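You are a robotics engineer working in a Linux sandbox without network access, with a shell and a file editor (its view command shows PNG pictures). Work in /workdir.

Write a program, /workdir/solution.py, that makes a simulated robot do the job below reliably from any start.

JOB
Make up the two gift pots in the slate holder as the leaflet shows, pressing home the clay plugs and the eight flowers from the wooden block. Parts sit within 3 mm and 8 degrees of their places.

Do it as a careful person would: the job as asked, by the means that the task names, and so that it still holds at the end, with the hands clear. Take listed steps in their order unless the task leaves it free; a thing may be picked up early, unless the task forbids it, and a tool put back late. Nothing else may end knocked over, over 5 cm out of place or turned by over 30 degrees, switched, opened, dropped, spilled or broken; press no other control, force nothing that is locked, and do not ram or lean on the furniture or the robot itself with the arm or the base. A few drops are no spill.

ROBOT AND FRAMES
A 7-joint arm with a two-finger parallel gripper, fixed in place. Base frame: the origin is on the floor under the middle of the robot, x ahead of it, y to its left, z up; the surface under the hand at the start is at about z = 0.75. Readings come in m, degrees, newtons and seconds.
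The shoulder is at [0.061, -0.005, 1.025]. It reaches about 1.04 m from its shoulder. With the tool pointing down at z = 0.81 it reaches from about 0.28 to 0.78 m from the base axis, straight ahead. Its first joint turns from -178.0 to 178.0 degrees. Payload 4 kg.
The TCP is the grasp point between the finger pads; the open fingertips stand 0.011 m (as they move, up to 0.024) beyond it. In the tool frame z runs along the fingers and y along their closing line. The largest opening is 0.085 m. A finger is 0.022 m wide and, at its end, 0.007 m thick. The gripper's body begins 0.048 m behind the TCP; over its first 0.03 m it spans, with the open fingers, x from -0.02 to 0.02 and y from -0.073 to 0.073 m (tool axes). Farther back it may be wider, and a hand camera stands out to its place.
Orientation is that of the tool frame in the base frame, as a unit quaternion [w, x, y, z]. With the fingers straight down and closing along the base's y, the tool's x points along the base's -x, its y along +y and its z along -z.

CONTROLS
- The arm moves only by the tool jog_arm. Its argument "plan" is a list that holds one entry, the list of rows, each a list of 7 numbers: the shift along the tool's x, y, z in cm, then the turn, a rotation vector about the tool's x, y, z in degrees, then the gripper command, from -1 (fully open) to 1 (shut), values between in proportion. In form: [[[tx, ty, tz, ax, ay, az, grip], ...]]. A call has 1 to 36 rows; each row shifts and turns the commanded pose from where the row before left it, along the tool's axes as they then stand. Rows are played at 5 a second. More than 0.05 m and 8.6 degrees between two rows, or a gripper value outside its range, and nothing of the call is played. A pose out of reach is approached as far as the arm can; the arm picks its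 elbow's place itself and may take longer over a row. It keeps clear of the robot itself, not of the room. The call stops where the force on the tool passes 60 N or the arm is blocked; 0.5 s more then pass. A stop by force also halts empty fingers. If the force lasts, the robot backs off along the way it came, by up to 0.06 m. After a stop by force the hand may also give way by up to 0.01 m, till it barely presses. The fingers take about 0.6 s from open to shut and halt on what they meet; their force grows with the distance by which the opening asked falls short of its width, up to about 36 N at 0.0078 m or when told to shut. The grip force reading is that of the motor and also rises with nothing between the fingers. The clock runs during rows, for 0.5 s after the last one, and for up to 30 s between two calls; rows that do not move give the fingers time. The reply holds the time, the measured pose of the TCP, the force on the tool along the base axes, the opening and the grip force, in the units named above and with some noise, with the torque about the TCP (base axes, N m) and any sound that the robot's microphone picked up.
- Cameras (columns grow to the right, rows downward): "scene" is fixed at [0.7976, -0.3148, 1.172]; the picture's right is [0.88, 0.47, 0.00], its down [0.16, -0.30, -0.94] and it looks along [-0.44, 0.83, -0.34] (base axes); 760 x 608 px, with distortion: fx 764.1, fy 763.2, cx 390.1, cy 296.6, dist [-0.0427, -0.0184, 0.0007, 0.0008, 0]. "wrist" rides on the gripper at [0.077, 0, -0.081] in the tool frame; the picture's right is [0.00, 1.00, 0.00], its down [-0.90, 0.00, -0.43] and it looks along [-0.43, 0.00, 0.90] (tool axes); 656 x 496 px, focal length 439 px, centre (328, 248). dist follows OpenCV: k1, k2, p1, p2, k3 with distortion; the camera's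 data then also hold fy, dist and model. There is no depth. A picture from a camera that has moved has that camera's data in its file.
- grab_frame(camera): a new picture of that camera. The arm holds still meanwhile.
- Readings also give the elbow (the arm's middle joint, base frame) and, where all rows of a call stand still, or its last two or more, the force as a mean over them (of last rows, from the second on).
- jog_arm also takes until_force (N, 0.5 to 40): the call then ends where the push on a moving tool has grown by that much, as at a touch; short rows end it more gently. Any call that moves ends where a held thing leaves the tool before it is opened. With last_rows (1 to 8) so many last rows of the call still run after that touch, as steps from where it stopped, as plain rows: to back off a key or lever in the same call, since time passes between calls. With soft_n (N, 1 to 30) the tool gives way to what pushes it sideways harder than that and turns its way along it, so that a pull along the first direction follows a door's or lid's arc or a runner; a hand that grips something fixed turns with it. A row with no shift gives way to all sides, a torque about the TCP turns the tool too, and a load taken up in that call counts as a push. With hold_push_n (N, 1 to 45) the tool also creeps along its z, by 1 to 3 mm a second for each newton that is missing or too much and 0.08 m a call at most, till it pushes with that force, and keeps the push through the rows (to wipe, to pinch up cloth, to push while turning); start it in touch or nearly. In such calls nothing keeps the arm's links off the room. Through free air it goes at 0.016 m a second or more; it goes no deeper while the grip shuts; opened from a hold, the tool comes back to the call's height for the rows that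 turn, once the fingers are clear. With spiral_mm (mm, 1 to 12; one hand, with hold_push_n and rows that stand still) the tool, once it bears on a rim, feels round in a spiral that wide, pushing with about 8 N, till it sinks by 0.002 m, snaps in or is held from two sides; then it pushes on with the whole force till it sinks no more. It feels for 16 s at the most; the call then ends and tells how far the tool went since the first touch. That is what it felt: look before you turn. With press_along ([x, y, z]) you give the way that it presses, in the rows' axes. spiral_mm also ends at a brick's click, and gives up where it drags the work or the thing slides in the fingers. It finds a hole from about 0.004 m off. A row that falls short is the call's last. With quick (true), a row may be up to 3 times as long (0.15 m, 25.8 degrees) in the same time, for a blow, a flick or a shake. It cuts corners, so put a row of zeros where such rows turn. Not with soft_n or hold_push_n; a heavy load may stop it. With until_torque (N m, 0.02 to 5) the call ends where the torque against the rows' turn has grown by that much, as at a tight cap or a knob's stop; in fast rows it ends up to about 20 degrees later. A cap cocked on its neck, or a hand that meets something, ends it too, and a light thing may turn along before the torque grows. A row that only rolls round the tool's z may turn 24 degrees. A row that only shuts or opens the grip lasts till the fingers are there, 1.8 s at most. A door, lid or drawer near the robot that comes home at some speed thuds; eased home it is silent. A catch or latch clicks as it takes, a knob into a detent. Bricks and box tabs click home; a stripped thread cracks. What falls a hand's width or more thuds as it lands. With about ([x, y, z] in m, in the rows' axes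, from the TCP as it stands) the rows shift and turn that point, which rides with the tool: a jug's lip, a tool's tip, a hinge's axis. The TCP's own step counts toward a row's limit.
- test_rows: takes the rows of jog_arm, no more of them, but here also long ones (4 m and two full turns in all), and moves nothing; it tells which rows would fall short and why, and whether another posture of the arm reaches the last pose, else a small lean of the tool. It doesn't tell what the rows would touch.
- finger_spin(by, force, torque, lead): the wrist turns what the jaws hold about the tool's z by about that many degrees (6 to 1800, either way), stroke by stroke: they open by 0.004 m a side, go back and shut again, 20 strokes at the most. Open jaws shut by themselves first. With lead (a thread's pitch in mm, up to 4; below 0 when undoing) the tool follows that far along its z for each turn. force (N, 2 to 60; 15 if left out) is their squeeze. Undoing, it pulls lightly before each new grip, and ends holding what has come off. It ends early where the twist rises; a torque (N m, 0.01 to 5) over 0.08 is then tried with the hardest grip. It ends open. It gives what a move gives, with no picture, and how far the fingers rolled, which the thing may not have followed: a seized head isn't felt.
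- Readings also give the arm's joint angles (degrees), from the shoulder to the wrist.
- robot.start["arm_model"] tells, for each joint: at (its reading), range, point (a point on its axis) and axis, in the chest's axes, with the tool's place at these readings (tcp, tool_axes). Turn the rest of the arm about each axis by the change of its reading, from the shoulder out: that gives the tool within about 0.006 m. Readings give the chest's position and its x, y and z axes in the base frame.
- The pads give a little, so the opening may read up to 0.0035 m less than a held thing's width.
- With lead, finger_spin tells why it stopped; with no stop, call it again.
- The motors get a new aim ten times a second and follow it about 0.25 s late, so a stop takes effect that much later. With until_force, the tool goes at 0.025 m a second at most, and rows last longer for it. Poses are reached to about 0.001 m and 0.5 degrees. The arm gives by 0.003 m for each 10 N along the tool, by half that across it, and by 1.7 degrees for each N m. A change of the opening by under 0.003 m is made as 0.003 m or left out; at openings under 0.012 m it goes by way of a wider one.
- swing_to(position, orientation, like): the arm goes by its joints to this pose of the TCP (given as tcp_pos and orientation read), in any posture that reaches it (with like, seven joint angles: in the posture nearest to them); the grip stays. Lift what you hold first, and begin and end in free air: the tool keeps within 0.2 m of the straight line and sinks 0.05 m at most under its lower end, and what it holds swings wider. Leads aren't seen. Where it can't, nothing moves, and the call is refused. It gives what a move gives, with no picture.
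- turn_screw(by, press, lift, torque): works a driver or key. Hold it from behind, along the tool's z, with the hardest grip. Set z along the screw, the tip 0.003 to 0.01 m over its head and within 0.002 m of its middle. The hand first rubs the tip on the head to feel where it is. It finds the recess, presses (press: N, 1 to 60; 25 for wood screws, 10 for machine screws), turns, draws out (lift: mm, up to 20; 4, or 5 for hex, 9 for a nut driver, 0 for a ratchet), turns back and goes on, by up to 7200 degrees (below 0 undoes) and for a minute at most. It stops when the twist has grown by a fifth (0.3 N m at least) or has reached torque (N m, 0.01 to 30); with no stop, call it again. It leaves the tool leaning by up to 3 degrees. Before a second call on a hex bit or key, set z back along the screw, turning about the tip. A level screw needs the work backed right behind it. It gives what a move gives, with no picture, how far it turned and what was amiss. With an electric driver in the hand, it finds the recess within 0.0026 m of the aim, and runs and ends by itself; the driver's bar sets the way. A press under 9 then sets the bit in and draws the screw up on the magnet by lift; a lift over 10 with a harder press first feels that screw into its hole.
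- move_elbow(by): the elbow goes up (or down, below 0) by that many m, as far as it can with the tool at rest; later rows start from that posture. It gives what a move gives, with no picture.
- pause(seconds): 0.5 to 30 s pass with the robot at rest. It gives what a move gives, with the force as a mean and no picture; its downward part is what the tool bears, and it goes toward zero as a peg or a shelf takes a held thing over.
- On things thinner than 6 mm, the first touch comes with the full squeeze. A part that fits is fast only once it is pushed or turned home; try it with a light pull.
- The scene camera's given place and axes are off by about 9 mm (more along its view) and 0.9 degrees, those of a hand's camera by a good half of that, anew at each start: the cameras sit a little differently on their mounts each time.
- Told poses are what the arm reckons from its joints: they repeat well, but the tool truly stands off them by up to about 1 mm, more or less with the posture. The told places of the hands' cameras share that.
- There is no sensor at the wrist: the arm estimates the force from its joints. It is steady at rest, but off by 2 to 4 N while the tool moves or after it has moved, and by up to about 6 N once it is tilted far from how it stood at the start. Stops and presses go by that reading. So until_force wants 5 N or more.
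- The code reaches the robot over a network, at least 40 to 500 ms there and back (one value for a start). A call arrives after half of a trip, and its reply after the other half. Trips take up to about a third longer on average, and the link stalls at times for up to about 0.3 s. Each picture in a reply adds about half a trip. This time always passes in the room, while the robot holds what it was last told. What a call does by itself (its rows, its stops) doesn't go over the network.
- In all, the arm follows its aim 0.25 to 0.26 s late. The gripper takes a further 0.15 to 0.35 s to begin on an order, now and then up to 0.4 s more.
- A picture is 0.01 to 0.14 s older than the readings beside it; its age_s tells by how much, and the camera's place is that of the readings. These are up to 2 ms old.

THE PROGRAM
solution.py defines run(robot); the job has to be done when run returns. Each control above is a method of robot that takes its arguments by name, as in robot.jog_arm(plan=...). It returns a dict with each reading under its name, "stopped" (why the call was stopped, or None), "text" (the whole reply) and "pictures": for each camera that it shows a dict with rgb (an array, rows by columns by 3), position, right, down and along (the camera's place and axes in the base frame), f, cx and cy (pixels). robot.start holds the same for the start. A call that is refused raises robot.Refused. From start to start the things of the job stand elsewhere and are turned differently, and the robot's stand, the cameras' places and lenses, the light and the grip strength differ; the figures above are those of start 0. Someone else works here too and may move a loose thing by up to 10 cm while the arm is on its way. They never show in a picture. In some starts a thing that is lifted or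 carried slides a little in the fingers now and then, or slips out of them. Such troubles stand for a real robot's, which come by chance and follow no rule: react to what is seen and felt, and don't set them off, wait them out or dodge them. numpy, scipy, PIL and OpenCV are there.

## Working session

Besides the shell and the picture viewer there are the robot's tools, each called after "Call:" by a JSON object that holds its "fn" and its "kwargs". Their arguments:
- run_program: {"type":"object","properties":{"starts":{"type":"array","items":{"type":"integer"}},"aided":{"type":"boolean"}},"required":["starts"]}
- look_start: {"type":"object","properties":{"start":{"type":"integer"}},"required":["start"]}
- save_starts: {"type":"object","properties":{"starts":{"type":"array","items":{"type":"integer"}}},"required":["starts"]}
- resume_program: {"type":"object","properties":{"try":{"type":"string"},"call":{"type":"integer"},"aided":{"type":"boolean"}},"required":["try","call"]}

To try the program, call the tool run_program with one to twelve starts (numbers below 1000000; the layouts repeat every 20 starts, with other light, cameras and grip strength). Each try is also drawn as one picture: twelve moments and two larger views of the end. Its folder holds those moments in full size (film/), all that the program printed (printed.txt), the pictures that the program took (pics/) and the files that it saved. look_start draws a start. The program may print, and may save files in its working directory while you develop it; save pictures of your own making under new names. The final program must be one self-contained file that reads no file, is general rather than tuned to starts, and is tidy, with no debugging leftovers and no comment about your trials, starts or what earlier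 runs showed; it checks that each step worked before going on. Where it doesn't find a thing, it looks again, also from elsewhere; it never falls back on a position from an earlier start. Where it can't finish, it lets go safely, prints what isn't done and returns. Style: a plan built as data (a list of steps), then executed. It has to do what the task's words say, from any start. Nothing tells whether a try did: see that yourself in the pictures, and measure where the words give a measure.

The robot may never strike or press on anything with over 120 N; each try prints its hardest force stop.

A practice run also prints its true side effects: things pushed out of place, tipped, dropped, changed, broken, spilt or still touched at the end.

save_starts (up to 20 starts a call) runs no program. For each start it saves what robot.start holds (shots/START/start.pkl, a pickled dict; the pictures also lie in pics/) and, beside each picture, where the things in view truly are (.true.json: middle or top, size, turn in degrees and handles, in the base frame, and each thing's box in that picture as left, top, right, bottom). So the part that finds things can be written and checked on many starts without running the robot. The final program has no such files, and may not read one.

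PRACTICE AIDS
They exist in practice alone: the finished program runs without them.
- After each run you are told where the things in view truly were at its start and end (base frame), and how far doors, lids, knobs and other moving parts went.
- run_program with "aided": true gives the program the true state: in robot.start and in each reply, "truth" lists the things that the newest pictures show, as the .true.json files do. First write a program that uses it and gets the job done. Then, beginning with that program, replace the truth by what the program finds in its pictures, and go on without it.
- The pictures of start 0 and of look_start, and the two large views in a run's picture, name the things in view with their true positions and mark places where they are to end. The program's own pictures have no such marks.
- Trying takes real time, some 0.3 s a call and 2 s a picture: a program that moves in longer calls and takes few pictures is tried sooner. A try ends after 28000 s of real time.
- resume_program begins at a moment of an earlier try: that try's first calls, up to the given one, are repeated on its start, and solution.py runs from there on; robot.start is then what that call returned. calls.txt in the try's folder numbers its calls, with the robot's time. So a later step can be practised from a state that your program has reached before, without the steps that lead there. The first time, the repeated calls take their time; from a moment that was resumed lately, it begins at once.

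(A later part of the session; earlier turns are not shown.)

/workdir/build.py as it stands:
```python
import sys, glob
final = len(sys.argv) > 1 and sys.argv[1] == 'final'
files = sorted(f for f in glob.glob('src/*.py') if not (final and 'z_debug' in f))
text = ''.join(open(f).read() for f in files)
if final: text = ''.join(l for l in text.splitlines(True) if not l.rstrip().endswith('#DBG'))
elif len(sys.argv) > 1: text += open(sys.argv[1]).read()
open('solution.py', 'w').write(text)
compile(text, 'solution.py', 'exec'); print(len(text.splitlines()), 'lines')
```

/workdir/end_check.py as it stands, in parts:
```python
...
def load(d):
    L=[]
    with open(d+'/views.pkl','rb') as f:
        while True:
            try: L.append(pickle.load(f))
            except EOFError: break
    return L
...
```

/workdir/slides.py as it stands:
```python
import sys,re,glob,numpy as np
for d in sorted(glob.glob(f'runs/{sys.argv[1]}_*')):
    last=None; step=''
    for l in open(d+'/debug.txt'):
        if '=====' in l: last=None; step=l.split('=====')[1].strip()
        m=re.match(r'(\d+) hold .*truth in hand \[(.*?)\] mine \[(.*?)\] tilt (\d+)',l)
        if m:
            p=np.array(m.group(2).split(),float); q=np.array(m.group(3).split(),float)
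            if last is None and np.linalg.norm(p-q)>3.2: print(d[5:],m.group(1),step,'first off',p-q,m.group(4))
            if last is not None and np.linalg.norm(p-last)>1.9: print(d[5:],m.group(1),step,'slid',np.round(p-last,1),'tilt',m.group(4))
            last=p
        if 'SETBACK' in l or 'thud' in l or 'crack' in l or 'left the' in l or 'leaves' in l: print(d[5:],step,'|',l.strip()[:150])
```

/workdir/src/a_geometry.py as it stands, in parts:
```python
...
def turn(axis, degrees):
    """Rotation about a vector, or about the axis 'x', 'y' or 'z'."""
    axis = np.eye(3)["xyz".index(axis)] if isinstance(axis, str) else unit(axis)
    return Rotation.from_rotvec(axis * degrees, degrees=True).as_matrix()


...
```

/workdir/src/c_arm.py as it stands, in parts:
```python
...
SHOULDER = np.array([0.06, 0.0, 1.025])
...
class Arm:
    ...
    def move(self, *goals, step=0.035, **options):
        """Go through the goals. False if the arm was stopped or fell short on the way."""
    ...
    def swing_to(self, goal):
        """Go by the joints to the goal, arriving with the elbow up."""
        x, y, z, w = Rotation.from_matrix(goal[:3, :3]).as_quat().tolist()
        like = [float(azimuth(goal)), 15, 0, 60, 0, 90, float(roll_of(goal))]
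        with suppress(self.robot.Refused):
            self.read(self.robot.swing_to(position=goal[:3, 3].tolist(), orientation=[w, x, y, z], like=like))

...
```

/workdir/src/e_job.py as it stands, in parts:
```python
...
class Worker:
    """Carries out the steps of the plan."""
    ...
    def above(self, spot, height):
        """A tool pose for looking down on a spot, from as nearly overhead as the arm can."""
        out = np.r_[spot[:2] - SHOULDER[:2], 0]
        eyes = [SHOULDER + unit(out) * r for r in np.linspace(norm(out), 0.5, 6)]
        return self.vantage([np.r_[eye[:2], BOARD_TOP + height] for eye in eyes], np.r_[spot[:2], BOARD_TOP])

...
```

Call:
{"fn": "run_program", "kwargs": {"starts": [100,101,102,103,104,105,106,108,109,110], "aided": true}}

```text
start 100: the program ran to its end; ended at 576 s after 326 calls; force stops 0; side effects: none; picture: runs/030_start100/film.png
truly, at the start (base frame, m): slate pot holder middle [0.554, 0.44, 0.774], turned -6.0 degrees; white gift pot middle [0.122, 0.634, 0.776], turned -173.0 degrees; blue gift pot middle [0.254, 0.657, 0.786], turned 122.0 degrees; green clay plug middle [0.288, 0.454, 0.788], turned -130.0 degrees; wired bunny tail middle [0.569, 0.208, 0.801], turned -44.0 degrees; wired bunny tail middle [0.647, 0.203, 0.801], turned -44.0 degrees; wired bunny tail middle [0.638, 0.281, 0.801], turned -44.0 degrees; wired cotton boll middle [0.715, 0.275, 0.815], turned -43.0 degrees; brown clay plug middle [0.305, 0.754, 0.788], turned 83.0 degrees; wired statice sprig middle [0.613, 0.167, 0.798], turned -44.0 degrees; wired statice sprig middle [0.603, 0.244, 0.798], turned -44.0 degrees; wired statice sprig middle [0.681, 0.239, 0.798], turned -44.0 degrees; wired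 straw flower middle [0.671, 0.316, 0.814], turned -44.0 degrees; flower block middle [0.642, 0.242, 0.771], turned -44.0 degrees
truly, at the end (base frame, m): slate pot holder middle [0.554, 0.44, 0.774], turned -6.0 degrees; white gift pot middle [0.504, 0.445, 0.796], turned 46.0 degrees; blue gift pot middle [0.607, 0.435, 0.796], turned 86.0 degrees; green clay plug middle [0.504, 0.445, 0.802], turned -126.0 degrees; wired bunny tail middle [0.518, 0.451, 0.854], turned -92.0 degrees; wired bunny tail middle [0.502, 0.43, 0.854], turned -52.0 degrees; wired bunny tail middle [0.492, 0.453, 0.854], turned 43.0 degrees; wired cotton boll middle [0.504, 0.445, 0.869], turned -6.0 degrees; brown clay plug middle [0.607, 0.435, 0.802], turned 113.0 degrees; wired statice sprig middle [0.595, 0.444, 0.851], turned 38.0 degrees; wired statice sprig middle [0.621, 0.441, 0.851], turned -49.0 degrees; wired statice sprig middle [0.606, 0.42, 0.851], turned -22.0 degrees; wired straw flower middle [0.607, 0.435, 0.868], turned -18.0 degrees; grey project board middle [0.461, 0.414, 0.754], turned -44.0 degrees; gift pot pair leaflet middle [0.682, 0.612, 0.883], turned -45.0 degrees; flower block middle [0.642, 0.242, 0.771], turned -43.0 degrees
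Both gift pots are made up.

start 101: the program ran to its end; ended at 93 s after 35 calls; force stops 0; side effects: none; picture: runs/030_start101/film.png
truly, at the start (base frame, m): slate pot holder middle [0.316, 0.362, 0.774], turned -89.0 degrees; white gift pot middle [0.008, 0.662, 0.776], turned -158.0 degrees; blue gift pot middle [0.245, 0.734, 0.786], turned 124.0 degrees; green clay plug middle [0.382, 0.615, 0.788], turned 64.0 degrees; wired bunny tail middle [0.458, 0.255, 0.801], turned -43.0 degrees; wired bunny tail middle [0.536, 0.25, 0.801], turned -43.0 degrees; wired bunny tail middle [0.527, 0.328, 0.801], turned -43.0 degrees; wired cotton boll middle [0.603, 0.322, 0.815], turned -43.0 degrees; brown clay plug middle [0.165, 0.684, 0.788], turned 134.0 degrees; wired statice sprig middle [0.502, 0.214, 0.798], turned -43.0 degrees; wired statice sprig middle [0.493, 0.291, 0.798], turned -43.0 degrees; wired statice sprig middle [0.571, 0.286, 0.798], turned -43.0 degrees; wired straw flower middle [0.56, 0.364, 0.814], turned -44.0 degrees; grey project board middle [0.35, 0.461, 0.754], turned -43.0 degrees; flower block middle [0.531, 0.289, 0.771], turned -43.0 degrees
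truly, at the end (base frame, m): slate pot holder middle [0.316, 0.362, 0.774], turned -89.0 degrees; white gift pot middle [0.008, 0.662, 0.776], turned -158.0 degrees; blue gift pot middle [0.245, 0.734, 0.786], turned 124.0 degrees; green clay plug middle [0.382, 0.615, 0.788], turned 64.0 degrees; wired bunny tail middle [0.458, 0.255, 0.801], turned -43.0 degrees; wired bunny tail middle [0.536, 0.25, 0.801], turned -43.0 degrees; wired bunny tail middle [0.527, 0.328, 0.801], turned -43.0 degrees; wired cotton boll middle [0.603, 0.322, 0.815], turned -43.0 degrees; brown clay plug middle [0.165, 0.684, 0.788], turned 134.0 degrees; wired statice sprig middle [0.502, 0.214, 0.798], turned -43.0 degrees; wired statice sprig middle [0.493, 0.291, 0.798], turned -43.0 degrees; wired statice sprig middle [0.571, 0.286, 0.798], turned -43.0 degrees; wired straw flower middle [0.56, 0.364, 0.814], turned -44.0 degrees; grey project board middle [0.35, 0.461, 0.754], turned -43.0 degrees; flower block middle [0.531, 0.289, 0.771], turned -43.0 degrees
white pot into the left socket: out of reach
white pot into the left socket: out of reach
white pot into the left socket: out of reach
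white pot into the left socket: out of reach
white pot into the left socket: out of reach
white pot into the left socket: out of reach
Not done: white pot into the left socket; blue pot into the right socket; green plug into the white pot; press the green plug home; brown plug into the blue pot; press the brown plug home; bunny tail into the green plug, front; bunny tail into the green plug, back left; bunny tail into the green plug, back right; statice into the brown plug, front; statice into the brown plug, back left; statice into the brown plug, back right; cotton boll into the green plug, middle; straw flower into the brown plug, middle; see that the white pot faces the front; see that the blue pot faces the front

start 102: the program ran to its end; ended at 573 s after 311 calls; force stops 0; side effects: none; picture: runs/030_start102/film.png
truly, at the start (base frame, m): slate pot holder middle [0.416, 0.547, 0.774], turned -43.0 degrees; white gift pot middle [0.032, 0.554, 0.786], turned -166.0 degrees; blue gift pot middle [0.257, 0.421, 0.786], turned 134.0 degrees; green clay plug middle [0.106, 0.675, 0.788], turned -94.0 degrees; wired bunny tail middle [0.456, 0.242, 0.801], turned -42.0 degrees; wired bunny tail middle [0.534, 0.239, 0.801], turned -42.0 degrees; wired bunny tail middle [0.523, 0.316, 0.801], turned -42.0 degrees; wired cotton boll middle [0.6, 0.312, 0.815], turned -42.0 degrees; brown clay plug middle [0.182, 0.569, 0.788], turned 80.0 degrees; wired statice sprig middle [0.5, 0.202, 0.798], turned -42.0 degrees; wired statice sprig middle [0.489, 0.279, 0.798], turned -42.0 degrees; wired statice sprig middle [0.567, 0.276, 0.798], turned -42.0 degrees; wired straw flower middle [0.555, 0.352, 0.814], turned -42.0 degrees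; grey project board middle [0.343, 0.445, 0.754], turned -42.0 degrees; flower block middle [0.528, 0.277, 0.771], turned -42.0 degrees
truly, at the end (base frame, m): slate pot holder middle [0.416, 0.547, 0.774], turned -43.0 degrees; white gift pot middle [0.376, 0.582, 0.796], turned 149.0 degrees; blue gift pot middle [0.452, 0.511, 0.796], turned 121.0 degrees; green clay plug middle [0.376, 0.582, 0.802], turned -163.0 degrees; wired bunny tail middle [0.391, 0.579, 0.854], turned 80.0 degrees; wired bunny tail middle [0.366, 0.572, 0.854], turned -8.0 degrees; wired bunny tail middle [0.372, 0.597, 0.854], turned 6.0 degrees; wired cotton boll middle [0.376, 0.582, 0.869], turned -42.0 degrees; brown clay plug middle [0.452, 0.511, 0.802], turned 76.0 degrees; wired statice sprig middle [0.448, 0.525, 0.851], turned 17.0 degrees; wired statice sprig middle [0.467, 0.507, 0.851], turned 80.0 degrees; wired statice sprig middle [0.442, 0.5, 0.851], turned -23.0 degrees; wired straw flower middle [0.452, 0.511, 0.868], turned -25.0 degrees; gift pot pair leaflet middle [0.6, 0.614, 0.883], turned -45.0 degrees; grey project board middle [0.343, 0.445, 0.754], turned -42.0 degrees; flower block middle [0.527, 0.277, 0.771], turned -42.0 degrees
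Both gift pots are made up.

start 103: the program ran to its end; ended at 512 s after 301 calls; force stops 0; side effects: none; picture: runs/030_start103/film.png
truly, at the start (base frame, m): slate pot holder middle [0.365, 0.491, 0.774], turned 106.0 degrees; white gift pot middle [0.162, 0.523, 0.786], turned 64.0 degrees; blue gift pot middle [0.222, 0.702, 0.786], turned 40.0 degrees; green clay plug middle [0.242, 0.806, 0.788], turned -52.0 degrees; wired bunny tail middle [0.493, 0.292, 0.801], turned -44.0 degrees; wired bunny tail middle [0.571, 0.287, 0.801], turned -44.0 degrees; wired bunny tail middle [0.562, 0.364, 0.801], turned -44.0 degrees; wired cotton boll middle [0.638, 0.359, 0.815], turned -44.0 degrees; brown clay plug middle [0.27, 0.612, 0.788], turned -46.0 degrees; wired statice sprig middle [0.537, 0.251, 0.798], turned -44.0 degrees; wired statice sprig middle [0.527, 0.328, 0.798], turned -44.0 degrees; wired statice sprig middle [0.605, 0.323, 0.798], turned -44.0 degrees; wired straw flower middle [0.595, 0.401, 0.814], turned -44.0 degrees; flower block middle [0.566, 0.326, 0.771], turned -44.0 degrees
truly, at the end (base frame, m): slate pot holder middle [0.365, 0.491, 0.774], turned 106.0 degrees; white gift pot middle [0.377, 0.441, 0.796], turned 35.0 degrees; blue gift pot middle [0.35, 0.542, 0.796], turned 26.0 degrees; green clay plug middle [0.377, 0.441, 0.802], turned -136.0 degrees; wired bunny tail middle [0.373, 0.427, 0.854], turned 53.0 degrees; wired bunny tail middle [0.367, 0.452, 0.854], turned -13.0 degrees; wired bunny tail middle [0.392, 0.445, 0.854], turned -104.0 degrees; wired cotton boll middle [0.377, 0.441, 0.869], turned -28.0 degrees; brown clay plug middle [0.35, 0.542, 0.802], turned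 -14.0 degrees; wired statice sprig middle [0.339, 0.552, 0.851], turned 35.0 degrees; wired statice sprig middle [0.364, 0.546, 0.851], turned 107.0 degrees; wired statice sprig middle [0.346, 0.527, 0.851], turned -27.0 degrees; wired straw flower middle [0.35, 0.542, 0.868], turned -28.0 degrees; grey project board middle [0.385, 0.498, 0.754], turned -44.0 degrees; flower block middle [0.566, 0.325, 0.771], turned -44.0 degrees; gift pot pair leaflet middle [0.611, 0.682, 0.883], turned -45.0 degrees
Both gift pots are made up.

start 104: the program ran to its end; ended at 526 s after 299 calls; force stops 0; side effects: none; picture: runs/030_start104/film.png
truly, at the start (base frame, m): slate pot holder middle [0.393, 0.325, 0.774], turned -129.0 degrees; white gift pot middle [0.136, 0.543, 0.786], turned -163.0 degrees; blue gift pot middle [0.216, 0.345, 0.786], turned -116.0 degrees; green clay plug middle [0.24, 0.605, 0.788], turned -126.0 degrees; wired bunny tail middle [0.454, 0.171, 0.801], turned -44.0 degrees; wired bunny tail middle [0.532, 0.166, 0.801], turned -44.0 degrees; wired bunny tail middle [0.523, 0.243, 0.801], turned -44.0 degrees; wired cotton boll middle [0.6, 0.238, 0.815], turned -44.0 degrees; brown clay plug middle [0.038, 0.446, 0.788], turned -129.0 degrees; wired statice sprig middle [0.498, 0.13, 0.798], turned -44.0 degrees; wired statice sprig middle [0.489, 0.207, 0.798], turned -44.0 degrees; wired statice sprig middle [0.567, 0.202, 0.798], turned -44.0 degrees; wired straw flower middle [0.557, 0.279, 0.814], turned -44.0 degrees; flower block middle [0.527, 0.205, 0.771], turned -44.0 degrees
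truly, at the end (base frame, m): slate pot holder middle [0.393, 0.325, 0.774], turned -129.0 degrees; white gift pot middle [0.425, 0.365, 0.796], turned 160.0 degrees; blue gift pot middle [0.359, 0.283, 0.796], turned -142.0 degrees; green clay plug middle [0.425, 0.365, 0.802], turned -127.0 degrees; wired bunny tail middle [0.439, 0.371, 0.854], turned -94.0 degrees; wired bunny tail middle [0.423, 0.35, 0.854], turned -18.0 degrees; wired bunny tail middle [0.413, 0.374, 0.854], turned 40.0 degrees; wired cotton boll middle [0.425, 0.365, 0.869], turned -26.0 degrees; brown clay plug middle [0.359, 0.283, 0.802], turned -132.0 degrees; wired statice sprig middle [0.348, 0.293, 0.851], turned 44.0 degrees; wired statice sprig middle [0.373, 0.288, 0.851], turned -113.0 degrees; wired statice sprig middle [0.356, 0.268, 0.851], turned -17.0 degrees; wired straw flower middle [0.359, 0.283, 0.868], turned -37.0 degrees; grey project board middle [0.346, 0.377, 0.754], turned -44.0 degrees; flower block middle [0.527, 0.205, 0.771], turned -44.0 degrees; gift pot pair leaflet middle [0.606, 0.54, 0.883], turned -45.0 degrees
Both gift pots are made up.

start 105: the program ran to its end; ended at 663 s after 320 calls; force stops 0; side effects: none; picture: runs/030_start105/film.png
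truly, at the start (base frame, m): slate pot holder middle [0.419, 0.043, 0.774], turned -82.0 degrees; white gift pot middle [0.456, 0.404, 0.776], turned 180.0 degrees; blue gift pot middle [0.309, 0.287, 0.786], turned -60.0 degrees; green clay plug middle [0.613, 0.154, 0.788], turned 151.0 degrees; wired bunny tail middle [0.393, -0.202, 0.801], turned -90.0 degrees; wired bunny tail middle [0.443, -0.262, 0.801], turned -90.0 degrees; wired bunny tail middle [0.493, -0.203, 0.801], turned -90.0 degrees; wired cotton boll middle [0.542, -0.262, 0.815], turned -90.0 degrees; brown clay plug middle [0.365, 0.412, 0.772], turned -108.0 degrees; wired statice sprig middle [0.393, -0.262, 0.798], turned -90.0 degrees; wired statice sprig middle [0.443, -0.202, 0.798], turned -90.0 degrees; wired statice sprig middle [0.493, -0.262, 0.798], turned -90.0 degrees; wired straw flower middle [0.542, -0.202, 0.814], turned -90.0 degrees; flower block middle [0.468, -0.232, 0.771], turned -90.0 degrees; grey project board middle [0.469, 0.018, 0.754], turned -90.0 degrees; gift pot pair leaflet middle [0.765, 0.0, 0.883], turned -90.0 degrees
truly, at the end (base frame, m): slate pot holder middle [0.419, 0.043, 0.774], turned -82.0 degrees; white gift pot middle [0.412, 0.094, 0.796], turned 151.0 degrees; blue gift pot middle [0.426, -0.008, 0.796], turned -113.0 degrees; green clay plug middle [0.412, 0.094, 0.802], turned 159.0 degrees; wired bunny tail middle [0.418, 0.108, 0.854], turned 8.0 degrees; wired bunny tail middle [0.422, 0.082, 0.854], turned -54.0 degrees; wired bunny tail middle [0.397, 0.092, 0.854], turned -85.0 degrees; wired cotton boll middle [0.412, 0.094, 0.869], turned -50.0 degrees; brown clay plug middle [0.426, -0.008, 0.802], turned 157.0 degrees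; wired statice sprig middle [0.411, -0.01, 0.851], turned -87.0 degrees; wired statice sprig middle [0.432, 0.006, 0.851], turned 4.0 degrees; wired statice sprig middle [0.435, -0.02, 0.851], turned -57.0 degrees; wired straw flower middle [0.426, -0.008, 0.868], turned -59.0 degrees; grey project board middle [0.469, 0.018, 0.754], turned -90.0 degrees; flower block middle [0.468, -0.232, 0.771], turned -90.0 degrees; gift pot pair leaflet middle [0.765, 0.0, 0.883], turned -90.0 degrees
Both gift pots are made up.

start 106: the program ran to its end; ended at 563 s after 298 calls; force stops 0; side effects: none; picture: runs/030_start106/film.png
truly, at the start (base frame, m): slate pot holder middle [0.411, 0.434, 0.774], turned -59.0 degrees; white gift pot middle [0.24, 0.365, 0.786], turned 133.0 degrees; blue gift pot middle [0.226, 0.745, 0.786], turned 81.0 degrees; green clay plug middle [0.128, 0.542, 0.788], turned 12.0 degrees; wired bunny tail middle [0.462, 0.236, 0.801], turned -42.0 degrees; wired bunny tail middle [0.54, 0.232, 0.801], turned -42.0 degrees; wired bunny tail middle [0.53, 0.31, 0.801], turned -42.0 degrees; wired cotton boll middle [0.606, 0.306, 0.815], turned -42.0 degrees; brown clay plug middle [0.348, 0.605, 0.788], turned -138.0 degrees; wired statice sprig middle [0.507, 0.195, 0.798], turned -42.0 degrees; wired statice sprig middle [0.496, 0.273, 0.798], turned -42.0 degrees; wired statice sprig middle [0.573, 0.269, 0.798], turned -42.0 degrees; wired straw flower middle [0.562, 0.346, 0.814], turned -42.0 degrees; grey project board middle [0.349, 0.439, 0.754], turned -42.0 degrees; flower block middle [0.534, 0.271, 0.771], turned -42.0 degrees; gift pot pair leaflet middle [0.576, 0.647, 0.883], turned -45.0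 degrees
truly, at the end (base frame, m): slate pot holder middle [0.411, 0.435, 0.774], turned -59.0 degrees; white gift pot middle [0.383, 0.481, 0.796], turned 132.0 degrees; blue gift pot middle [0.437, 0.391, 0.796], turned 52.0 degrees; green clay plug middle [0.383, 0.481, 0.802], turned -60.0 degrees; wired bunny tail middle [0.396, 0.473, 0.854], turned 79.0 degrees; wired bunny tail middle [0.37, 0.473, 0.854], turned 6.0 degrees; wired bunny tail middle [0.383, 0.496, 0.854], turned -11.0 degrees; wired cotton boll middle [0.383, 0.481, 0.869], turned 18.0 degrees; brown clay plug middle [0.437, 0.391, 0.802], turned -177.0 degrees; wired statice sprig middle [0.436, 0.406, 0.851], turned -8.0 degrees; wired statice sprig middle [0.45, 0.384, 0.851], turned -117.0 degrees; wired statice sprig middle [0.424, 0.383, 0.851], turned -38.0 degrees; wired straw flower middle [0.437, 0.391, 0.868], turned -11.0 degrees; grey project board middle [0.349, 0.439, 0.754], turned -42.0 degrees; flower block middle [0.534, 0.271, 0.771], turned -42.0 degrees; gift pot pair leaflet middle [0.576, 0.647, 0.883], turned -45.0 degrees
Both gift pots are made up.

start 108: the program ran to its end; ended at 526 s after 312 calls; force stops 0; side effects: none; picture: runs/030_start108/film.png
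truly, at the start (base frame, m): slate pot holder middle [0.448, 0.384, 0.774], turned -35.0 degrees; white gift pot middle [0.446, 0.564, 0.786], turned -28.0 degrees; blue gift pot middle [0.242, 0.373, 0.786], turned -72.0 degrees; green clay plug middle [0.262, 0.517, 0.788], turned 156.0 degrees; wired bunny tail middle [0.51, 0.184, 0.801], turned -45.0 degrees; wired bunny tail middle [0.587, 0.177, 0.801], turned -45.0 degrees; wired bunny tail middle [0.58, 0.255, 0.801], turned -45.0 degrees; wired cotton boll middle [0.657, 0.247, 0.815], turned -45.0 degrees; brown clay plug middle [0.086, 0.559, 0.788], turned 136.0 degrees; wired statice sprig middle [0.552, 0.142, 0.798], turned -45.0 degrees; wired statice sprig middle [0.544, 0.219, 0.798], turned -45.0 degrees; wired statice sprig middle [0.623, 0.212, 0.798], turned -45.0 degrees; wired straw flower middle [0.614, 0.289, 0.814], turned -45.0 degrees; grey project board middle [0.407, 0.393, 0.754], turned -45.0 degrees; flower block middle [0.583, 0.216, 0.771], turned -45.0 degrees; gift pot pair leaflet middle [0.647, 0.576, 0.883], turned -45.0 degrees
truly, at the end (base frame, m): slate pot holder middle [0.447, 0.384, 0.774], turned -35.0 degrees; white gift pot middle [0.404, 0.416, 0.796], turned -33.0 degrees; blue gift pot middle [0.489, 0.354, 0.796], turned -93.0 degrees; green clay plug middle [0.404, 0.416, 0.802], turned 86.0 degrees; wired bunny tail middle [0.419, 0.415, 0.854], turned -96.0 degrees; wired bunny tail middle [0.396, 0.403, 0.854], turned -4.0 degrees; wired bunny tail middle [0.398, 0.429, 0.854], turned 23.0 degrees; wired cotton boll middle [0.404, 0.416, 0.869], turned 13.0 degrees; brown clay plug middle [0.489, 0.354, 0.802], turned 84.0 degrees; wired statice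 sprig middle [0.482, 0.367, 0.851], turned 20.0 degrees; wired statice sprig middle [0.503, 0.352, 0.851], turned -77.0 degrees; wired statice sprig middle [0.48, 0.342, 0.851], turned -25.0 degrees; wired straw flower middle [0.489, 0.354, 0.868], turned -25.0 degrees; grey project board middle [0.406, 0.393, 0.754], turned -45.0 degrees; flower block middle [0.583, 0.216, 0.771], turned -45.0 degrees; gift pot pair leaflet middle [0.647, 0.576, 0.883], turned -45.0 degrees
Both gift pots are made up.

start 109: the program ran to its end; ended at 626 s after 357 calls; force stops 0; side effects: none; picture: runs/030_start109/film.png
truly, at the start (base frame, m): slate pot holder middle [0.255, 0.55, 0.774], turned -45.0 degrees; white gift pot middle [0.026, 0.618, 0.786], turned -4.0 degrees; blue gift pot middle [0.187, 0.738, 0.786], turned 38.0 degrees; green clay plug middle [0.109, 0.498, 0.788], turned -42.0 degrees; wired bunny tail middle [0.329, 0.313, 0.801], turned -45.0 degrees; wired bunny tail middle [0.407, 0.306, 0.801], turned -45.0 degrees; wired bunny tail middle [0.4, 0.383, 0.801], turned -45.0 degrees; wired cotton boll middle [0.477, 0.375, 0.815], turned -45.0 degrees; brown clay plug middle [0.214, 0.445, 0.788], turned 65.0 degrees; wired statice sprig middle [0.371, 0.27, 0.798], turned -45.0 degrees; wired statice sprig middle [0.364, 0.348, 0.798], turned -45.0 degrees; wired statice sprig middle [0.442, 0.341, 0.798], turned -45.0 degrees; wired straw flower middle [0.433, 0.419, 0.814], turned -45.0 degrees; grey project board middle [0.226, 0.522, 0.754], turned -45.0 degrees
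truly, at the end (base frame, m): slate pot holder middle [0.255, 0.55, 0.774], turned -45.0 degrees; white gift pot middle [0.219, 0.587, 0.796], turned -20.0 degrees; blue gift pot middle [0.293, 0.513, 0.796], turned 23.0 degrees; green clay plug middle [0.219, 0.587, 0.802], turned -45.0 degrees; wired bunny tail middle [0.234, 0.583, 0.854], turned -105.0 degrees; wired bunny tail middle [0.209, 0.576, 0.854], turned -15.0 degrees; wired bunny tail middle [0.216, 0.601, 0.854], turned -14.0 degrees; wired cotton boll middle [0.219, 0.587, 0.869], turned 39.0 degrees; brown clay plug middle [0.293, 0.513, 0.802], turned 74.0 degrees; wired statice sprig middle [0.289, 0.527, 0.851], turned 4.0 degrees; wired statice sprig middle [0.307, 0.508, 0.851], turned -127.0 degrees; wired statice sprig middle [0.282, 0.502, 0.851], turned -8.0 degrees; wired straw flower middle [0.293, 0.513, 0.868], turned -31.0 degrees; grey project board middle [0.226, 0.522, 0.754], turned -45.0 degrees; gift pot pair leaflet middle [0.47, 0.682, 0.883], turned -45.0 degrees; flower block middle [0.403, 0.344, 0.771], turned -45.0 degrees
look over the bench: the arm was stopped on its way
look over the bench: the arm was stopped on its way
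look over the bench: the arm was stopped on its way
look over the bench: the arm was stopped on its way
Both gift pots are made up.

start 110: the program ran to its end; ended at 559 s after 308 calls; force stops 0; side effects: none; picture: runs/030_start110/film.png
truly, at the start (base frame, m): slate pot holder middle [0.236, 0.546, 0.774], turned 40.0 degrees; white gift pot middle [0.008, 0.685, 0.786], turned -174.0 degrees; blue gift pot middle [0.404, 0.653, 0.786], turned 7.0 degrees; green clay plug middle [0.31, 0.439, 0.788], turned 112.0 degrees; wired bunny tail middle [0.431, 0.341, 0.801], turned -41.0 degrees; wired bunny tail middle [0.509, 0.339, 0.801], turned -41.0 degrees; wired bunny tail middle [0.497, 0.416, 0.801], turned -41.0 degrees; wired cotton boll middle [0.574, 0.413, 0.815], turned -41.0 degrees; brown clay plug middle [0.413, 0.432, 0.788], turned 127.0 degrees; wired statice sprig middle [0.476, 0.302, 0.798], turned -41.0 degrees; wired statice sprig middle [0.463, 0.379, 0.798], turned -41.0 degrees; wired statice sprig middle [0.542, 0.377, 0.798], turned -41.0 degrees; wired straw flower middle [0.529, 0.453, 0.814], turned -41.0 degrees; flower block middle [0.502, 0.378, 0.771], turned -41.0 degrees
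truly, at the end (base frame, m): slate pot holder middle [0.236, 0.546, 0.774], turned 40.0 degrees; white gift pot middle [0.196, 0.513, 0.796], turned 168.0 degrees; blue gift pot middle [0.276, 0.581, 0.796], turned 16.0 degrees; green clay plug middle [0.196, 0.513, 0.802], turned 162.0 degrees; wired bunny tail middle [0.201, 0.527, 0.854], turned -90.0 degrees; wired bunny tail middle [0.206, 0.501, 0.854], turned -1.0 degrees; wired bunny tail middle [0.182, 0.509, 0.854], turned 77.0 degrees; wired cotton boll middle [0.196, 0.513, 0.869], turned 2.0 degrees; brown clay plug middle [0.276, 0.581, 0.802], turned 160.0 degrees; wired statice sprig middle [0.262, 0.578, 0.851], turned -105.0 degrees; wired statice sprig middle [0.282, 0.595, 0.851], turned 76.0 degrees; wired statice sprig middle [0.286, 0.569, 0.851], turned 0.0 degrees; wired straw flower middle [0.276, 0.581, 0.868], turned -15.0 degrees; grey project board middle [0.315, 0.543, 0.754], turned -41.0 degrees; flower block middle [0.502, 0.378, 0.771], turned -41.0 degrees; gift pot pair leaflet middle [0.541, 0.753, 0.883], turned -45.0 degrees
Both gift pots are made up.
```

```bash
cd /workdir; python3 end_check.py 030 | cut -c1-170; python3 slides.py 030 | cut -c1-170; grep -H " skew " runs/030_*/debug.txt | sed 's/runs.030_start//; s/.debug.txt//' | tr '\n' ';'; echo; awk '$1>=18' runs/030_start101/debug.txt | grep -v direct | cut -c1-220 | head -24; awk '$1<=26' runs/030_start109/debug.txt | grep -v direct | cut -c1-330
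```

```text
030_start100 whi 1.8 | blu 1.4 | gre 1.8 +0° | bro 1.4 -1° | bun 1.4 | bun 2.1 | bun 2.2 | sta 1.9 | sta 1.6 | sta 1.5 | cot 1.8 | str 1.4
030_start101 whi 394.7 Z-20 T72 | blu 430.0 Z-10 | gre 211.9 Z-14 +33° | bro 403.7 Z-14 -17° | bun 223.9 Z-53 T1 | bun 199.1 Z-53 T1 | bun 219.1 Z-53 T1 | sta 192.0 Z-53 
030_start102 whi 2.0 | blu 2.1 | gre 2.0 +0° | bro 2.1 -1° | bun 1.8 | bun 1.6 | bun 1.6 | sta 1.9 | sta 2.0 | sta 1.9 | cot 2.0 | str 2.1
030_start103 whi 2.3 | blu 1.2 | gre 2.3 -2° | bro 1.2 +0° | bun 1.8 | bun 1.6 | bun 2.8 | sta 1.4 | sta 1.1 | sta 1.2 | cot 2.3 | str 1.2
030_start104 whi 0.8 | blu 2.0 | gre 0.8 +2° | bro 2.0 -3° | bun 1.4 | bun 0.7 | bun 0.8 | sta 1.2 | sta 2.6 | sta 2.3 | cot 0.8 | str 2.0
030_start105 whi 0.5 | blu 0.5 | gre 0.5 +1° | bro 0.5 -1° | bun 0.4 | bun 1.2 | bun 0.7 | sta 0.7 | sta 0.6 | sta 0.6 | cot 0.5 | str 0.5
030_start106 whi 1.9 | blu 1.0 | gre 1.9 -1° | bro 1.0 +2° | bun 1.8 | bun 1.5 | bun 1.7 | sta 1.0 | sta 1.2 | sta 1.6 | cot 1.9 | str 1.0
030_start108 whi 2.2 | blu 0.6 | gre 2.2 +1° | bro 0.6 -1° | bun 1.5 | bun 2.5 | bun 1.6 | sta 1.0 | sta 1.8 | sta 1.5 | cot 2.2 | str 0.6
030_start109 whi 0.8 | blu 1.3 | gre 0.8 +0° | bro 1.3 -1° | bun 1.4 | bun 1.3 | bun 1.7 | sta 1.0 | sta 1.5 | sta 1.3 | cot 0.8 | str 1.3
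030_start110 whi 0.5 | blu 1.6 | gre 0.5 +2° | bro 1.6 +0° | bun 0.2 | bun 0.4 | bun 1.1 | sta 1.2 | sta 1.8 | sta 1.5 | cot 0.5 | str 1.6
030_start100 39 white pot into the left socket slid [17.2 -0.1  9.7] tilt 0
030_start101 white pot into the left socket | 19 SETBACK out of reach
030_start101 white pot into the left socket | 21 SETBACK out of reach
030_start101 white pot into the left socket | 23 SETBACK out of reach
030_start101 white pot into the left socket | 25 SETBACK out of reach
030_start101 white pot into the left socket | 27 SETBACK out of reach
030_start101 white pot into the left socket | 29 SETBACK out of reach
030_start102 236 statice into the brown plug, back right first off [3.4 0.  0.2] 1
030_start102 240 statice into the brown plug, back right slid [1.  1.7 0. ] tilt 1
030_start103 228 statice into the brown plug, back right slid [-1.7  1.8 -0.2] tilt 1
030_start105 39 white pot into the left socket slid [16.9 -0.8 12. ] tilt 0
030_start105 110 brown plug into the blue pot slid [14.9  0.4 21.4] tilt 0
030_start109 look over the bench | 7 SETBACK the arm was stopped on its way
030_start109 look over the bench | 15 SETBACK the arm was stopped on its way
030_start109 look over the bench | 23 SETBACK the arm was stopped on its way
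030_start109 look over the bench | 31 SETBACK the arm was stopped on its way
100:316 skew -0.283;100:320 skew -0.814;102:301 skew -0.256;102:305 skew -0.958;103:291 skew -1.51;103:295 skew 0.0617;104:289 skew 2.58;104:293 skew -2.5;105:310 skew 0.304;105:314 skew -1;106:288 skew -0.906;106:292 skew 1.28;108:302 skew 1.2;108:306 skew -0.268;109:327 skew 5.17;109:337 skew -6.62;109:347 skew -0.705;109:351 skew -0.79;110:298 skew 2.48;110:302 skew -0.246;
18 fit slate holder [0.3157 0.3613 0.7721] yaw -89.2 tilt 0.0 score 0.897 err [-0.3 -0.7 -1.9] -0.199 0
18 lettering 0.753
18 ===== white pot into the left socket
19   jog 72 [  81.1  325.7 1052.1] F [3.6 0 0.5] w 85.2 g 0.1 J3 -34.7 J7 33.3
19 SETBACK out of reach
20   jog 73 [  81.1  325.7 1052.1] F [3.7 0 0.4] w 85.2 g 0 J3 -34.7 J7 33.3
20 ===== white pot into the left socket
21   jog 74 [  81.   325.7 1052.1] F [3.6 -0.1 0.4] w 85.2 g 0 J3 -34.7 J7 33.3
21 SETBACK out of reach
22   jog 76 [  81.1  325.7 1052.1] F [3.7 0 0.4] w 85.2 g 0 J3 -34.7 J7 33.3
22 ===== white pot into the left socket
23   jog 77 [  81.1  325.7 1052.1] F [3.7 0 0.5] w 85.2 g 0.1 J3 -34.7 J7 33.3
23 SETBACK out of reach
24   jog 78 [  81.   325.7 1052.1] F [3.7 -0.1 0.4] w 85.2 g 0.1 J3 -34.7 J7 33.3
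24 ===== white pot into the left socket
25   jog 79 [  81.1  325.7 1052.1] F [3.7 0 0.4] w 85.2 g 0 J3 -34.7 J7 33.3
25 SETBACK out of reach
26   jog 80 [  81.   325.7 1052.1] F [3.7 0 0.4] w 85.2 g 0 J3 -34.7 J7 33.3
26 ===== white pot into the left socket
27   jog 82 [  81.1  325.7 1052.1] F [3.8 0 0.5] w 85.2 g 0.1 J3 -34.7 J7 33.3
27 SETBACK out of reach
28   jog 83 [  81.1  325.7 1052.1] F [3.8 0 0.4] w 85.2 g 0.1 J3 -34.7 J7 33.3
28 ===== white pot into the left socket
29   jog 84 [  81.   325.7 1052.1] F [3.8 0 0.5] w 85.2 g 0 J3 -34.7 J7 33.3
0   jog 0 [ -46.   373.3 1079.5] F [0 0 0] w 85.2 g 0 J3 -32.9 J7 66.8
0 ===== look over the bench
0 mount 0.936 [0.0016 0.0053 0.0002]
1   jog 4 [ -46.1  373.2 1159.3] F [-0.7 0.3 0.4] w 85.2 g 0 J3 -58.8 J7 59.2
1 choose [0.4393 0.3482 1.2029] roll 2.44 lean 25 gap 1 cost 0.371
2   jog 8 [ 438.9  347.8 1203. ] F [-0.2 -0.4 1.8] w 85.2 g 0 J3 10.6 J7 5.4
3   jog 10 [ 440.  348. 1203.] F [-0.6 -0.4 1.6] w 85.2 g 0 J3 10.7 J7 5.7
4 choose [0.2595 0.475  1.2029] roll 7.78 lean 25 gap 1 cost 0.0656
5   jog 14 [ 258.8  475.1 1202.1] F [0.2 -0.5 1.6] w 85.2 g 0 J3 -2.9 J7 10.6
6 choose [0.034  0.5142 1.2029] roll -2.9 lean 25 gap 1 cost 0.069
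7   jog 17 [ 125.   498.  1203.7] F [-0.8 0 2.1] w 85.2 g 0 J3 -29.8 J7 -3.4 stops so far: 1 stopped in row 8: the arm was blocked (arm near the robot's body); the commanded pose is now the measured one
7 SETBACK the arm was stopped on its way
8   jog 18 [ 126.3  497.8 1203.2] F [-1.2 0 2.2] w 85.2 g 0.2 J3 -29.7 J7 -3.3 stops so far: 1
8 ===== look over the bench
8 mount 0.936 [0.0016 0.0053 0.0002]
9   jog 21 [ 125.8  497.4 1160.1] F [0.1 -0.4 2.2] w 85.2 g 0.1 J3 -29.7 J7 -3.4 stops so far: 1
9 choose [0.4393 0.3482 1.2029] roll 2.44 lean 25 gap 1 cost 0.0173
10   jog 24 [ 439.9  348.  1203. ] F [-1.3 -0.1 2.5] w 85.2 g 0.1 J3 10.6 J7 5.8 stops so far: 1
11   jog 26 [ 438.4  348.2 1203.1] F [-0.6 -0.2 1.9] w 85.2 g 0 J3 10.5 J7 5.4 stops so far: 1
12 choose [0.2595 0.475  1.2029] roll 7.78 lean 25 gap 1 cost 0.066
13   jog 29 [ 259.4  474.9 1202.2] F [-0.2 -0.6 2.1] w 85.2 g 0.1 J3 -2.9 J7 10.4 stops so far: 1
14 choose [0.034  0.5142 1.2029] roll -2.9 lean 25 gap 1 cost 0.0683
15   jog 33 [ 127.1  497.5 1203.5] F [1 -0.3 1.8] w 85.2 g 0.1 J3 -29.3 J7 -3.4 stops so far: 2 stopped in row 8: the arm was blocked (arm near the robot's body); the commanded pose is now the measured one
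15 SETBACK the arm was stopped on its way
16   jog 34 [ 128.4  497.7 1203.1] F [0.2 0.2 2] w 85.2 g 0 J3 -29.2 J7 -3.2 stops so far: 2
16 ===== look over the bench
16 mount 0.936 [0.0016 0.0053 0.0002]
17   jog 37 [ 128.2  497.5 1160.2] F [-0.6 -0.6 2.9] w 85.2 g 0.1 J3 -29.2 J7 -3.4 stops so far: 2
17 choose [0.4393 0.3482 1.2029] roll 2.44 lean 25 gap 1 cost 0.0169
18   jog 39 [ 439.9  347.8 1203.1] F [-1.9 0.3 1.5] w 85.2 g 0.1 J3 9.8 J7 5.6 stops so far: 2
19   jog 41 [ 438.6  348.4 1202.7] F [-1.1 0.1 2.1] w 85.2 g 0.2 J3 9.7 J7 5.2 stops so far: 2
20 choose [0.2595 0.475  1.2029] roll 7.78 lean 25 gap 1 cost 0.066
21   jog 45 [ 259.1  475.  1202.4] F [-0.4 0.2 1.3] w 85.2 g 0.2 J3 -3.7 J7 9.9 stops so far: 2
22 choose [0.034  0.5142 1.2029] roll -2.9 lean 25 gap 1 cost 0.0667
23   jog 48 [ 121.6  497.8 1203.5] F [-0.1 -0.1 2.3] w 85.2 g 0 J3 -30.3 J7 -3.7 stops so far: 3 stopped in row 8: the arm was blocked (arm near the robot's body); the commanded pose is now the measured one
23 SETBACK the arm was stopped on its way
24   jog 50 [ 122.7  497.6 1203.3] F [-0.7 -0.1 2.6] w 85.2 g 0 J3 -30.2 J7 -3.5 stops so far: 3
24 ===== look over the bench
24 mount 0.936 [0.0016 0.0053 0.0002]
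25   jog 52 [ 123.1  498.2 1160.3] F [-0.1 0.4 3.5] w 85.2 g 0.1 J3 -30.2 J7 -3.7 stops so far: 3
25 choose [0.4393 0.3482 1.2029] roll 2.44 lean 25 gap 1 cost 0.0177
26   jog 55 [ 440.   348.1 1203.4] F [-1.2 -0.6 1.4] w 85.2 g 0.2 J3 9.2 J7 5.7 stops so far: 3
```

```bash
cd /workdir && awk '$1>=322 && $1<=348' runs/030_start109/debug.txt | grep -v direct | cut -c1-160; python3 - <<'E'
from end_check import load
for l in load('runs/030_start109'):
    if l[0]>320: print(l[0],[(t['name'][:5],t['yaw']) for t in l[3] if t['name'].startswith(('green','slate','wired cot'))])
E
awk '$1>=26 && $1<=42' runs/030_start109/debug.txt | grep -v direct | cut -c1-260; ls runs/030_start109 runs/030_start109/film; head -12 runs/030_start109/calls.txt
```

```text
322   jog 575 [294.7 511.5 986.7] F [0.4 0 0.5] w 32.8 g 0 J3 -27.6 J7 -18 stops so far: 4
323 head 1
323 ===== see that the white pot faces the front
324   jog 576 [294.8 511.5 986.5] F [0.4 -0.1 0.5] w 40.8 g 0 J3 -27.6 J7 -18 stops so far: 4
324 choose [0.2203 0.5869 0.9218] roll 0.278 lean 0.000115 gap 0.0109 cost 0.265
325   jog 579 [220.2 587.3 981.9] F [0.8 -0.3 0.3] w 40.8 g 0.1 J3 -29.4 J7 -10.8 stops so far: 4
326 fit slate holder [0.2557 0.5495 0.7726] yaw -45.3 tilt 0.2 score 0.846 err [0.7 -0.5 -1.4] -0.301 0
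327 fit green plug [0.2203 0.587  0.8027] yaw -46.3 tilt 0.1 score 0.932 err [1.3 0 0.7] 0.678 0
327 skew 5.17
328   jog 581 [220.2 586.4 971.9] F [-0.2 -0.5 0.6] w 40.8 g 0.1 J3 -29.4 J7 -10.6 stops so far: 4
329   jog 584 [220.9 588.1 922.8] F [-0.1 0 0.3] w 40.8 g 0.1 J3 -28.7 J7 -12.2 stops so far: 4
330   jog 587 [220.9 588.2 922.8] F [-0.3 0 0.3] w 21.2 g 21 J3 -28.7 J7 -12.2 stops so far: 4
331   jog 588 [221.1 588.2 922.8] F [0.6 0.2 0.6] w 21.2 g 21.4 J3 -27.4 J7 -17 stops so far: 4
332   jog 590 [221.2 588.3 922.9] F [0.6 0.1 0.6] w 32.4 g 0 J3 -27.4 J7 -17 stops so far: 4
333   jog 592 [221.  588.3 992.9] F [0.6 -0.2 -1.3] w 32.4 g 0 J3 -27.5 J7 -15.1 stops so far: 4
334   jog 593 [221.  588.3 992.9] F [0.5 -0.1 -1.4] w 40.4 g 0 J3 -27.5 J7 -15.1 stops so far: 4
334 choose [0.2204 0.587  0.9221] roll 0.282 lean 0.000115 gap 0.0109 cost 0.251
335   jog 595 [220.6 587.2 982. ] F [0.1 0.4 0.4] w 40.4 g 0.1 J3 -28.3 J7 -10.5 stops so far: 4
336 fit slate holder [0.2554 0.5494 0.7726] yaw -45.3 tilt 0.2 score 0.844 err [0.4 -0.6 -1.4] -0.309 0
337 fit green plug [0.2203 0.5877 0.8029] yaw -41.2 tilt 0.2 score 0.923 err [1.3 -0.3 0.9] 10.8 0
337 skew -6.62
338   jog 597 [220.2 587.2 972.2] F [0.1 -0.5 0.9] w 40.4 g 0.2 J3 -28.4 J7 -10.8 stops so far: 4
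339   jog 600 [221.  587.7 921.7] F [0.4 0.3 0.7] w 40.4 g 0.1 J3 -29 J7 -12.5 stops so far: 4
340   jog 602 [220.8 587.7 921.8] F [0.2 0.3 0.9] w 21.2 g 20.1 J3 -29 J7 -12.5 stops so far: 4
341   jog 604 [220.6 587.5 921.8] F [0.6 -0.4 -0.1] w 21.2 g 20.8 J3 -30.3 J7 -6.4 stops so far: 4
342   jog 605 [220.6 587.5 921.8] F [0.7 -0.3 -0.2] w 32.8 g 0 J3 -30.3 J7 -6.4 stops so far: 4
343   jog 607 [219.8 587.8 991.1] F [0.9 0.7 -0.4] w 32.8 g 0.1 J3 -30.4 J7 -4.2 stops so far: 4
344   jog 609 [219.8 587.7 991. ] F [0.9 0.6 -0.4] w 40.8 g 0 J3 -30.4 J7 -4.2 stops so far: 4
344 choose [0.2203 0.5877 0.9221] roll 15.3 lean 0.000115 gap 0.0115 cost 0.226
345   jog 611 [220.9 587.3 982.2] F [0.6 0.4 0.4] w 40.8 g 0.1 J3 -32 J7 3.3 stops so far: 4
346 fit slate holder [0.2554 0.5495 0.7725] yaw -45.3 tilt 0.3 score 0.793 err [0.4 -0.5 -1.5] -0.296 0
347 fit green plug [0.2202 0.5869 0.8028] yaw -48.8 tilt 0.2 score 0.923 err [1.2 -0.1 0.8] -3.82 0
347 skew -0.705
347 ===== see that the blue pot faces the front
348   jog 613 [220.9 587.3 982.1] F [0.7 0.6 0.2] w 40.8 g 0.1 J3 -32 J7 3.3 stops so far: 4
348 choose [0.2929 0.5128 0.9203] roll 9.43 lean 0.000115 gap 0.0145 cost 0.0762
323 [('slate', -45.0), ('green', -47.0), ('wired', 38.0)]
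326 [('slate', -45.0), ('green', -47.0), ('wired', 38.0)]
327 [('slate', -45.0), ('green', -47.0), ('wired', 38.0)]
336 [('slate', -45.0), ('green', -52.0), ('wired', 32.0)]
337 [('slate', -45.0), ('green', -52.0), ('wired', 32.0)]
346 [('slate', -45.0), ('green', -45.0), ('wired', 39.0)]
347 [('slate', -45.0), ('green', -45.0), ('wired', 39.0)]
350 [('slate', -45.0), ('green', -45.0), ('wired', 39.0)]
351 [('slate', -45.0), ('green', -45.0), ('wired', 39.0)]
357 [('slate', -45.0), ('green', -45.0), ('wired', 39.0)]
26   jog 55 [ 440.   348.1 1203.4] F [-1.2 -0.6 1.4] w 85.2 g 0.2 J3 9.2 J7 5.7 stops so far: 3
27   jog 57 [ 438.6  348.5 1202.3] F [-0.8 -0.8 2.4] w 85.2 g 0 J3 9.2 J7 4.6 stops so far: 3
28 choose [0.2595 0.475  1.2029] roll 7.78 lean 25 gap 1 cost 0.0673
29   jog 60 [ 259.   474.2 1204.1] F [0.3 0.3 2.8] w 85.2 g 0 J3 -4.2 J7 10.4 stops so far: 3
30 choose [0.034  0.5142 1.2029] roll -2.9 lean 25 gap 1 cost 0.0688
31   jog 64 [ 129.3  496.4 1203.4] F [0.1 0.2 2.2] w 85.2 g 0 J3 -29 J7 -3 stops so far: 4 stopped in row 8: the arm was blocked (arm near the robot's body); the commanded pose is now the measured one
31 SETBACK the arm was stopped on its way
32   jog 65 [ 130.3  496.5 1203.2] F [-0.4 0.4 2.3] w 85.2 g 0.1 J3 -29 J7 -2.8 stops so far: 4
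32 ===== look over the bench
32 mount 0.936 [0.0016 0.0053 0.0002]
33   jog 67 [ 130.3  496.1 1159.7] F [0.8 0.6 2.2] w 85.2 g 0.1 J3 -29 J7 -2.9 stops so far: 4
33 choose [0.4393 0.3482 1.2029] roll 2.44 lean 25 gap 1 cost 0.0161
34   jog 70 [ 439.8  347.6 1202.9] F [-1.1 -0.2 1] w 85.2 g 0.1 J3 9.6 J7 5.5 stops so far: 4
35   jog 72 [ 438.6  348.8 1203.1] F [-1 -0.8 1.6] w 85.2 g 0.1 J3 9.4 J7 5.1 stops so far: 4
36 choose [0.2595 0.475  1.2029] roll 7.78 lean 25 gap 1 cost 0.0659
37   jog 76 [ 259.8  475.2 1203.4] F [0.8 -1.7 2.2] w 85.2 g 0.2 J3 -3.8 J7 10 stops so far: 4
38 choose [0.034  0.5142 1.2029] roll -2.9 lean 25 gap 1 cost 0.0664
39   jog 80 [  33.9  513.5 1202.5] F [1 0.1 1.7] w 85.2 g 0 J3 -46.9 J7 -14.7 stops so far: 4
40 board [0.2266 0.5218 0.7482] 135 0.604
40 find slate holder [0.882 0.418 0.334]
40 find flower block [0.822 0.822 0.392]
40 find blue pot [0.885 0.397 0]
40 find green plug [0.828 0.828 0.828]
40 find brown plug [0.846 0.215 0.176]
40 find white pot [0.883 0.445 0.445]
40 ===== true up the camera
41   jog 92 [  34.   513.5 1202.5] F [0.8 0.1 1.8] w 85.2 g 0 J3 -46.9 J7 -14.7 out of reach, approached as far as the arm can: row 1 stops so far: 4
42   jog 98 [403.4 346.3 958.8] F [-0.3 -0.4 -0.5] w 85.2 g 0.1 J3 -9.9 J7 -94.2 stops so far: 4
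runs/030_start109:
calls.txt
debug.txt
film
film.png
pics
printed.txt
solution.py
states.txt
views.pkl

runs/030_start109/film:
00_0s.png
01_26s.png
02_57s.png
03_92s.png
04_122s.png
05_158s.png
06_209s.png
07_261s.png
08_328s.png
09_410s.png
10_532s.png
11_626s.png
1 3.9 s jog_arm
2 7.8 s swing_to
3 10.0 s jog_arm
4 10.1 s grab_frame
5 13.6 s jog_arm
6 13.8 s grab_frame
7 16.9 s jog_arm
8 18.1 s jog_arm
9 20.7 s jog_arm
10 23.5 s swing_to
11 25.7 s jog_arm
12 25.8 s grab_frame
```

View /workdir/runs/030_start109/film.png

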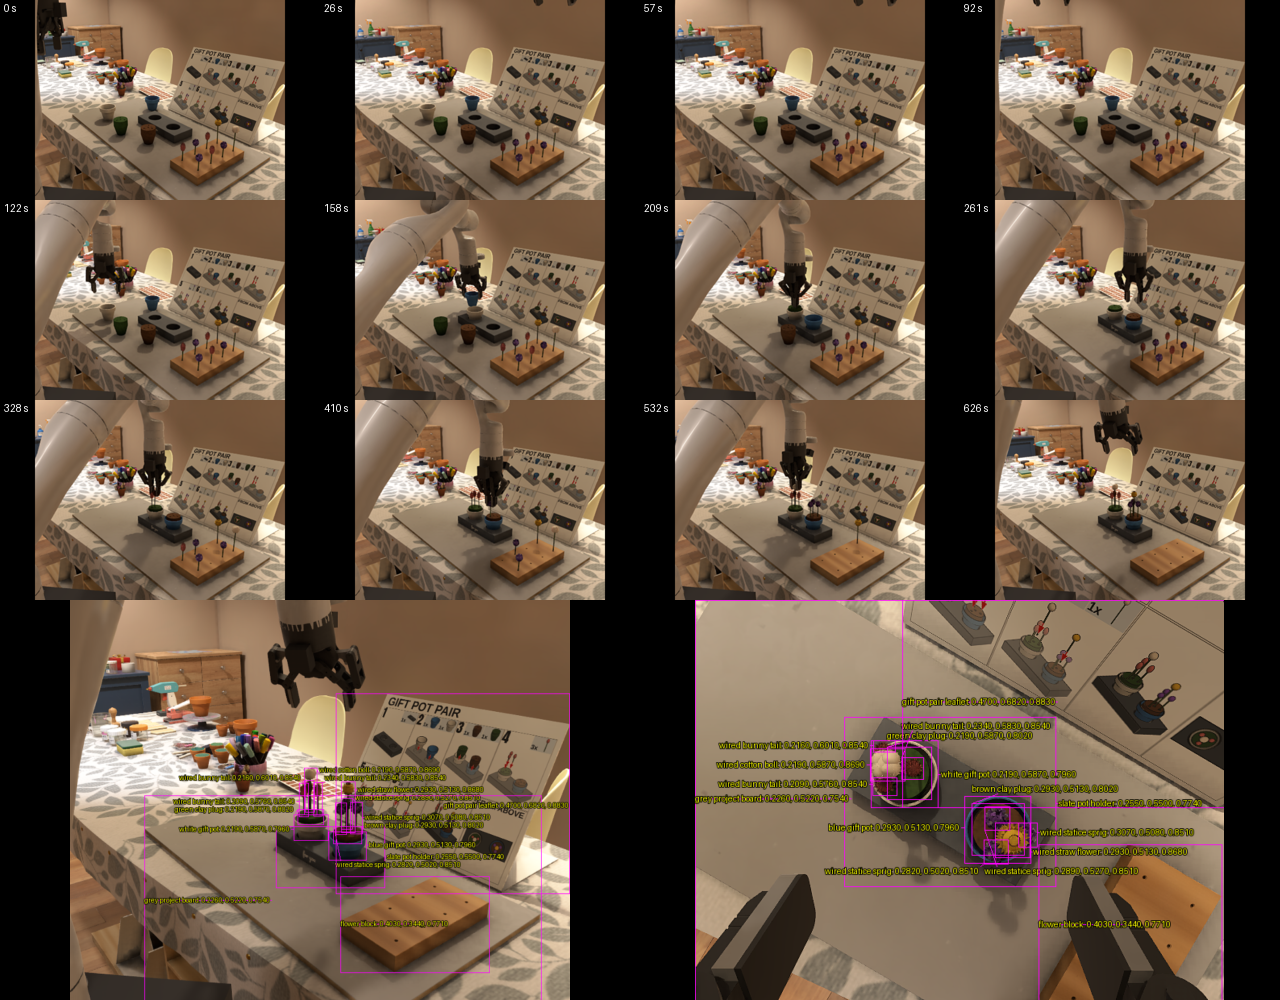

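```bash
cd /workdir && cat > exp.py <<'E'
def run(robot):
    w = Worker(robot); arm = w.arm
    def show(tag): print(tag, np.round(arm.at[:3,3],3), arm.reply['joint angles'], arm.reply['elbow'], arm.reply['stopped'], [l for l in arm.reply['text'].split('\n') if 'reach' in l])
    show('start')
    def at(az, r, h):
        return w.above(SHOULDER + turn('z', az) @ [r, 0, 0], h)
    arm.move(at(93, .55, .55)); show('same')
    arm.swing_to(at(93, .55, .55)); show('swing')
    arm.swing_to(at(43, .55, .55)); show('swing43')
    for az in (68, 93, 118): arm.move(at(az, .6, .5)); show('r.6 h.5 %d' % az)
    for az in (93, 68, 43, 0, -30): arm.move(at(az, .6, .5)); show('r.6 h.5 %d' % az)
    arm.swing_to(at(43, .5, .4)); show('swing43')
    for az in (68, 93, 118): arm.move(at(az, .5, .4)); show('r.5 h.4 %d' % az)
    for k in ('chest position', 'chest axes'): print(arm.reply[k])
    print(robot.start.get('arm_model'))
E
python3 build.py exp.py
```

```text
1486 lines
```

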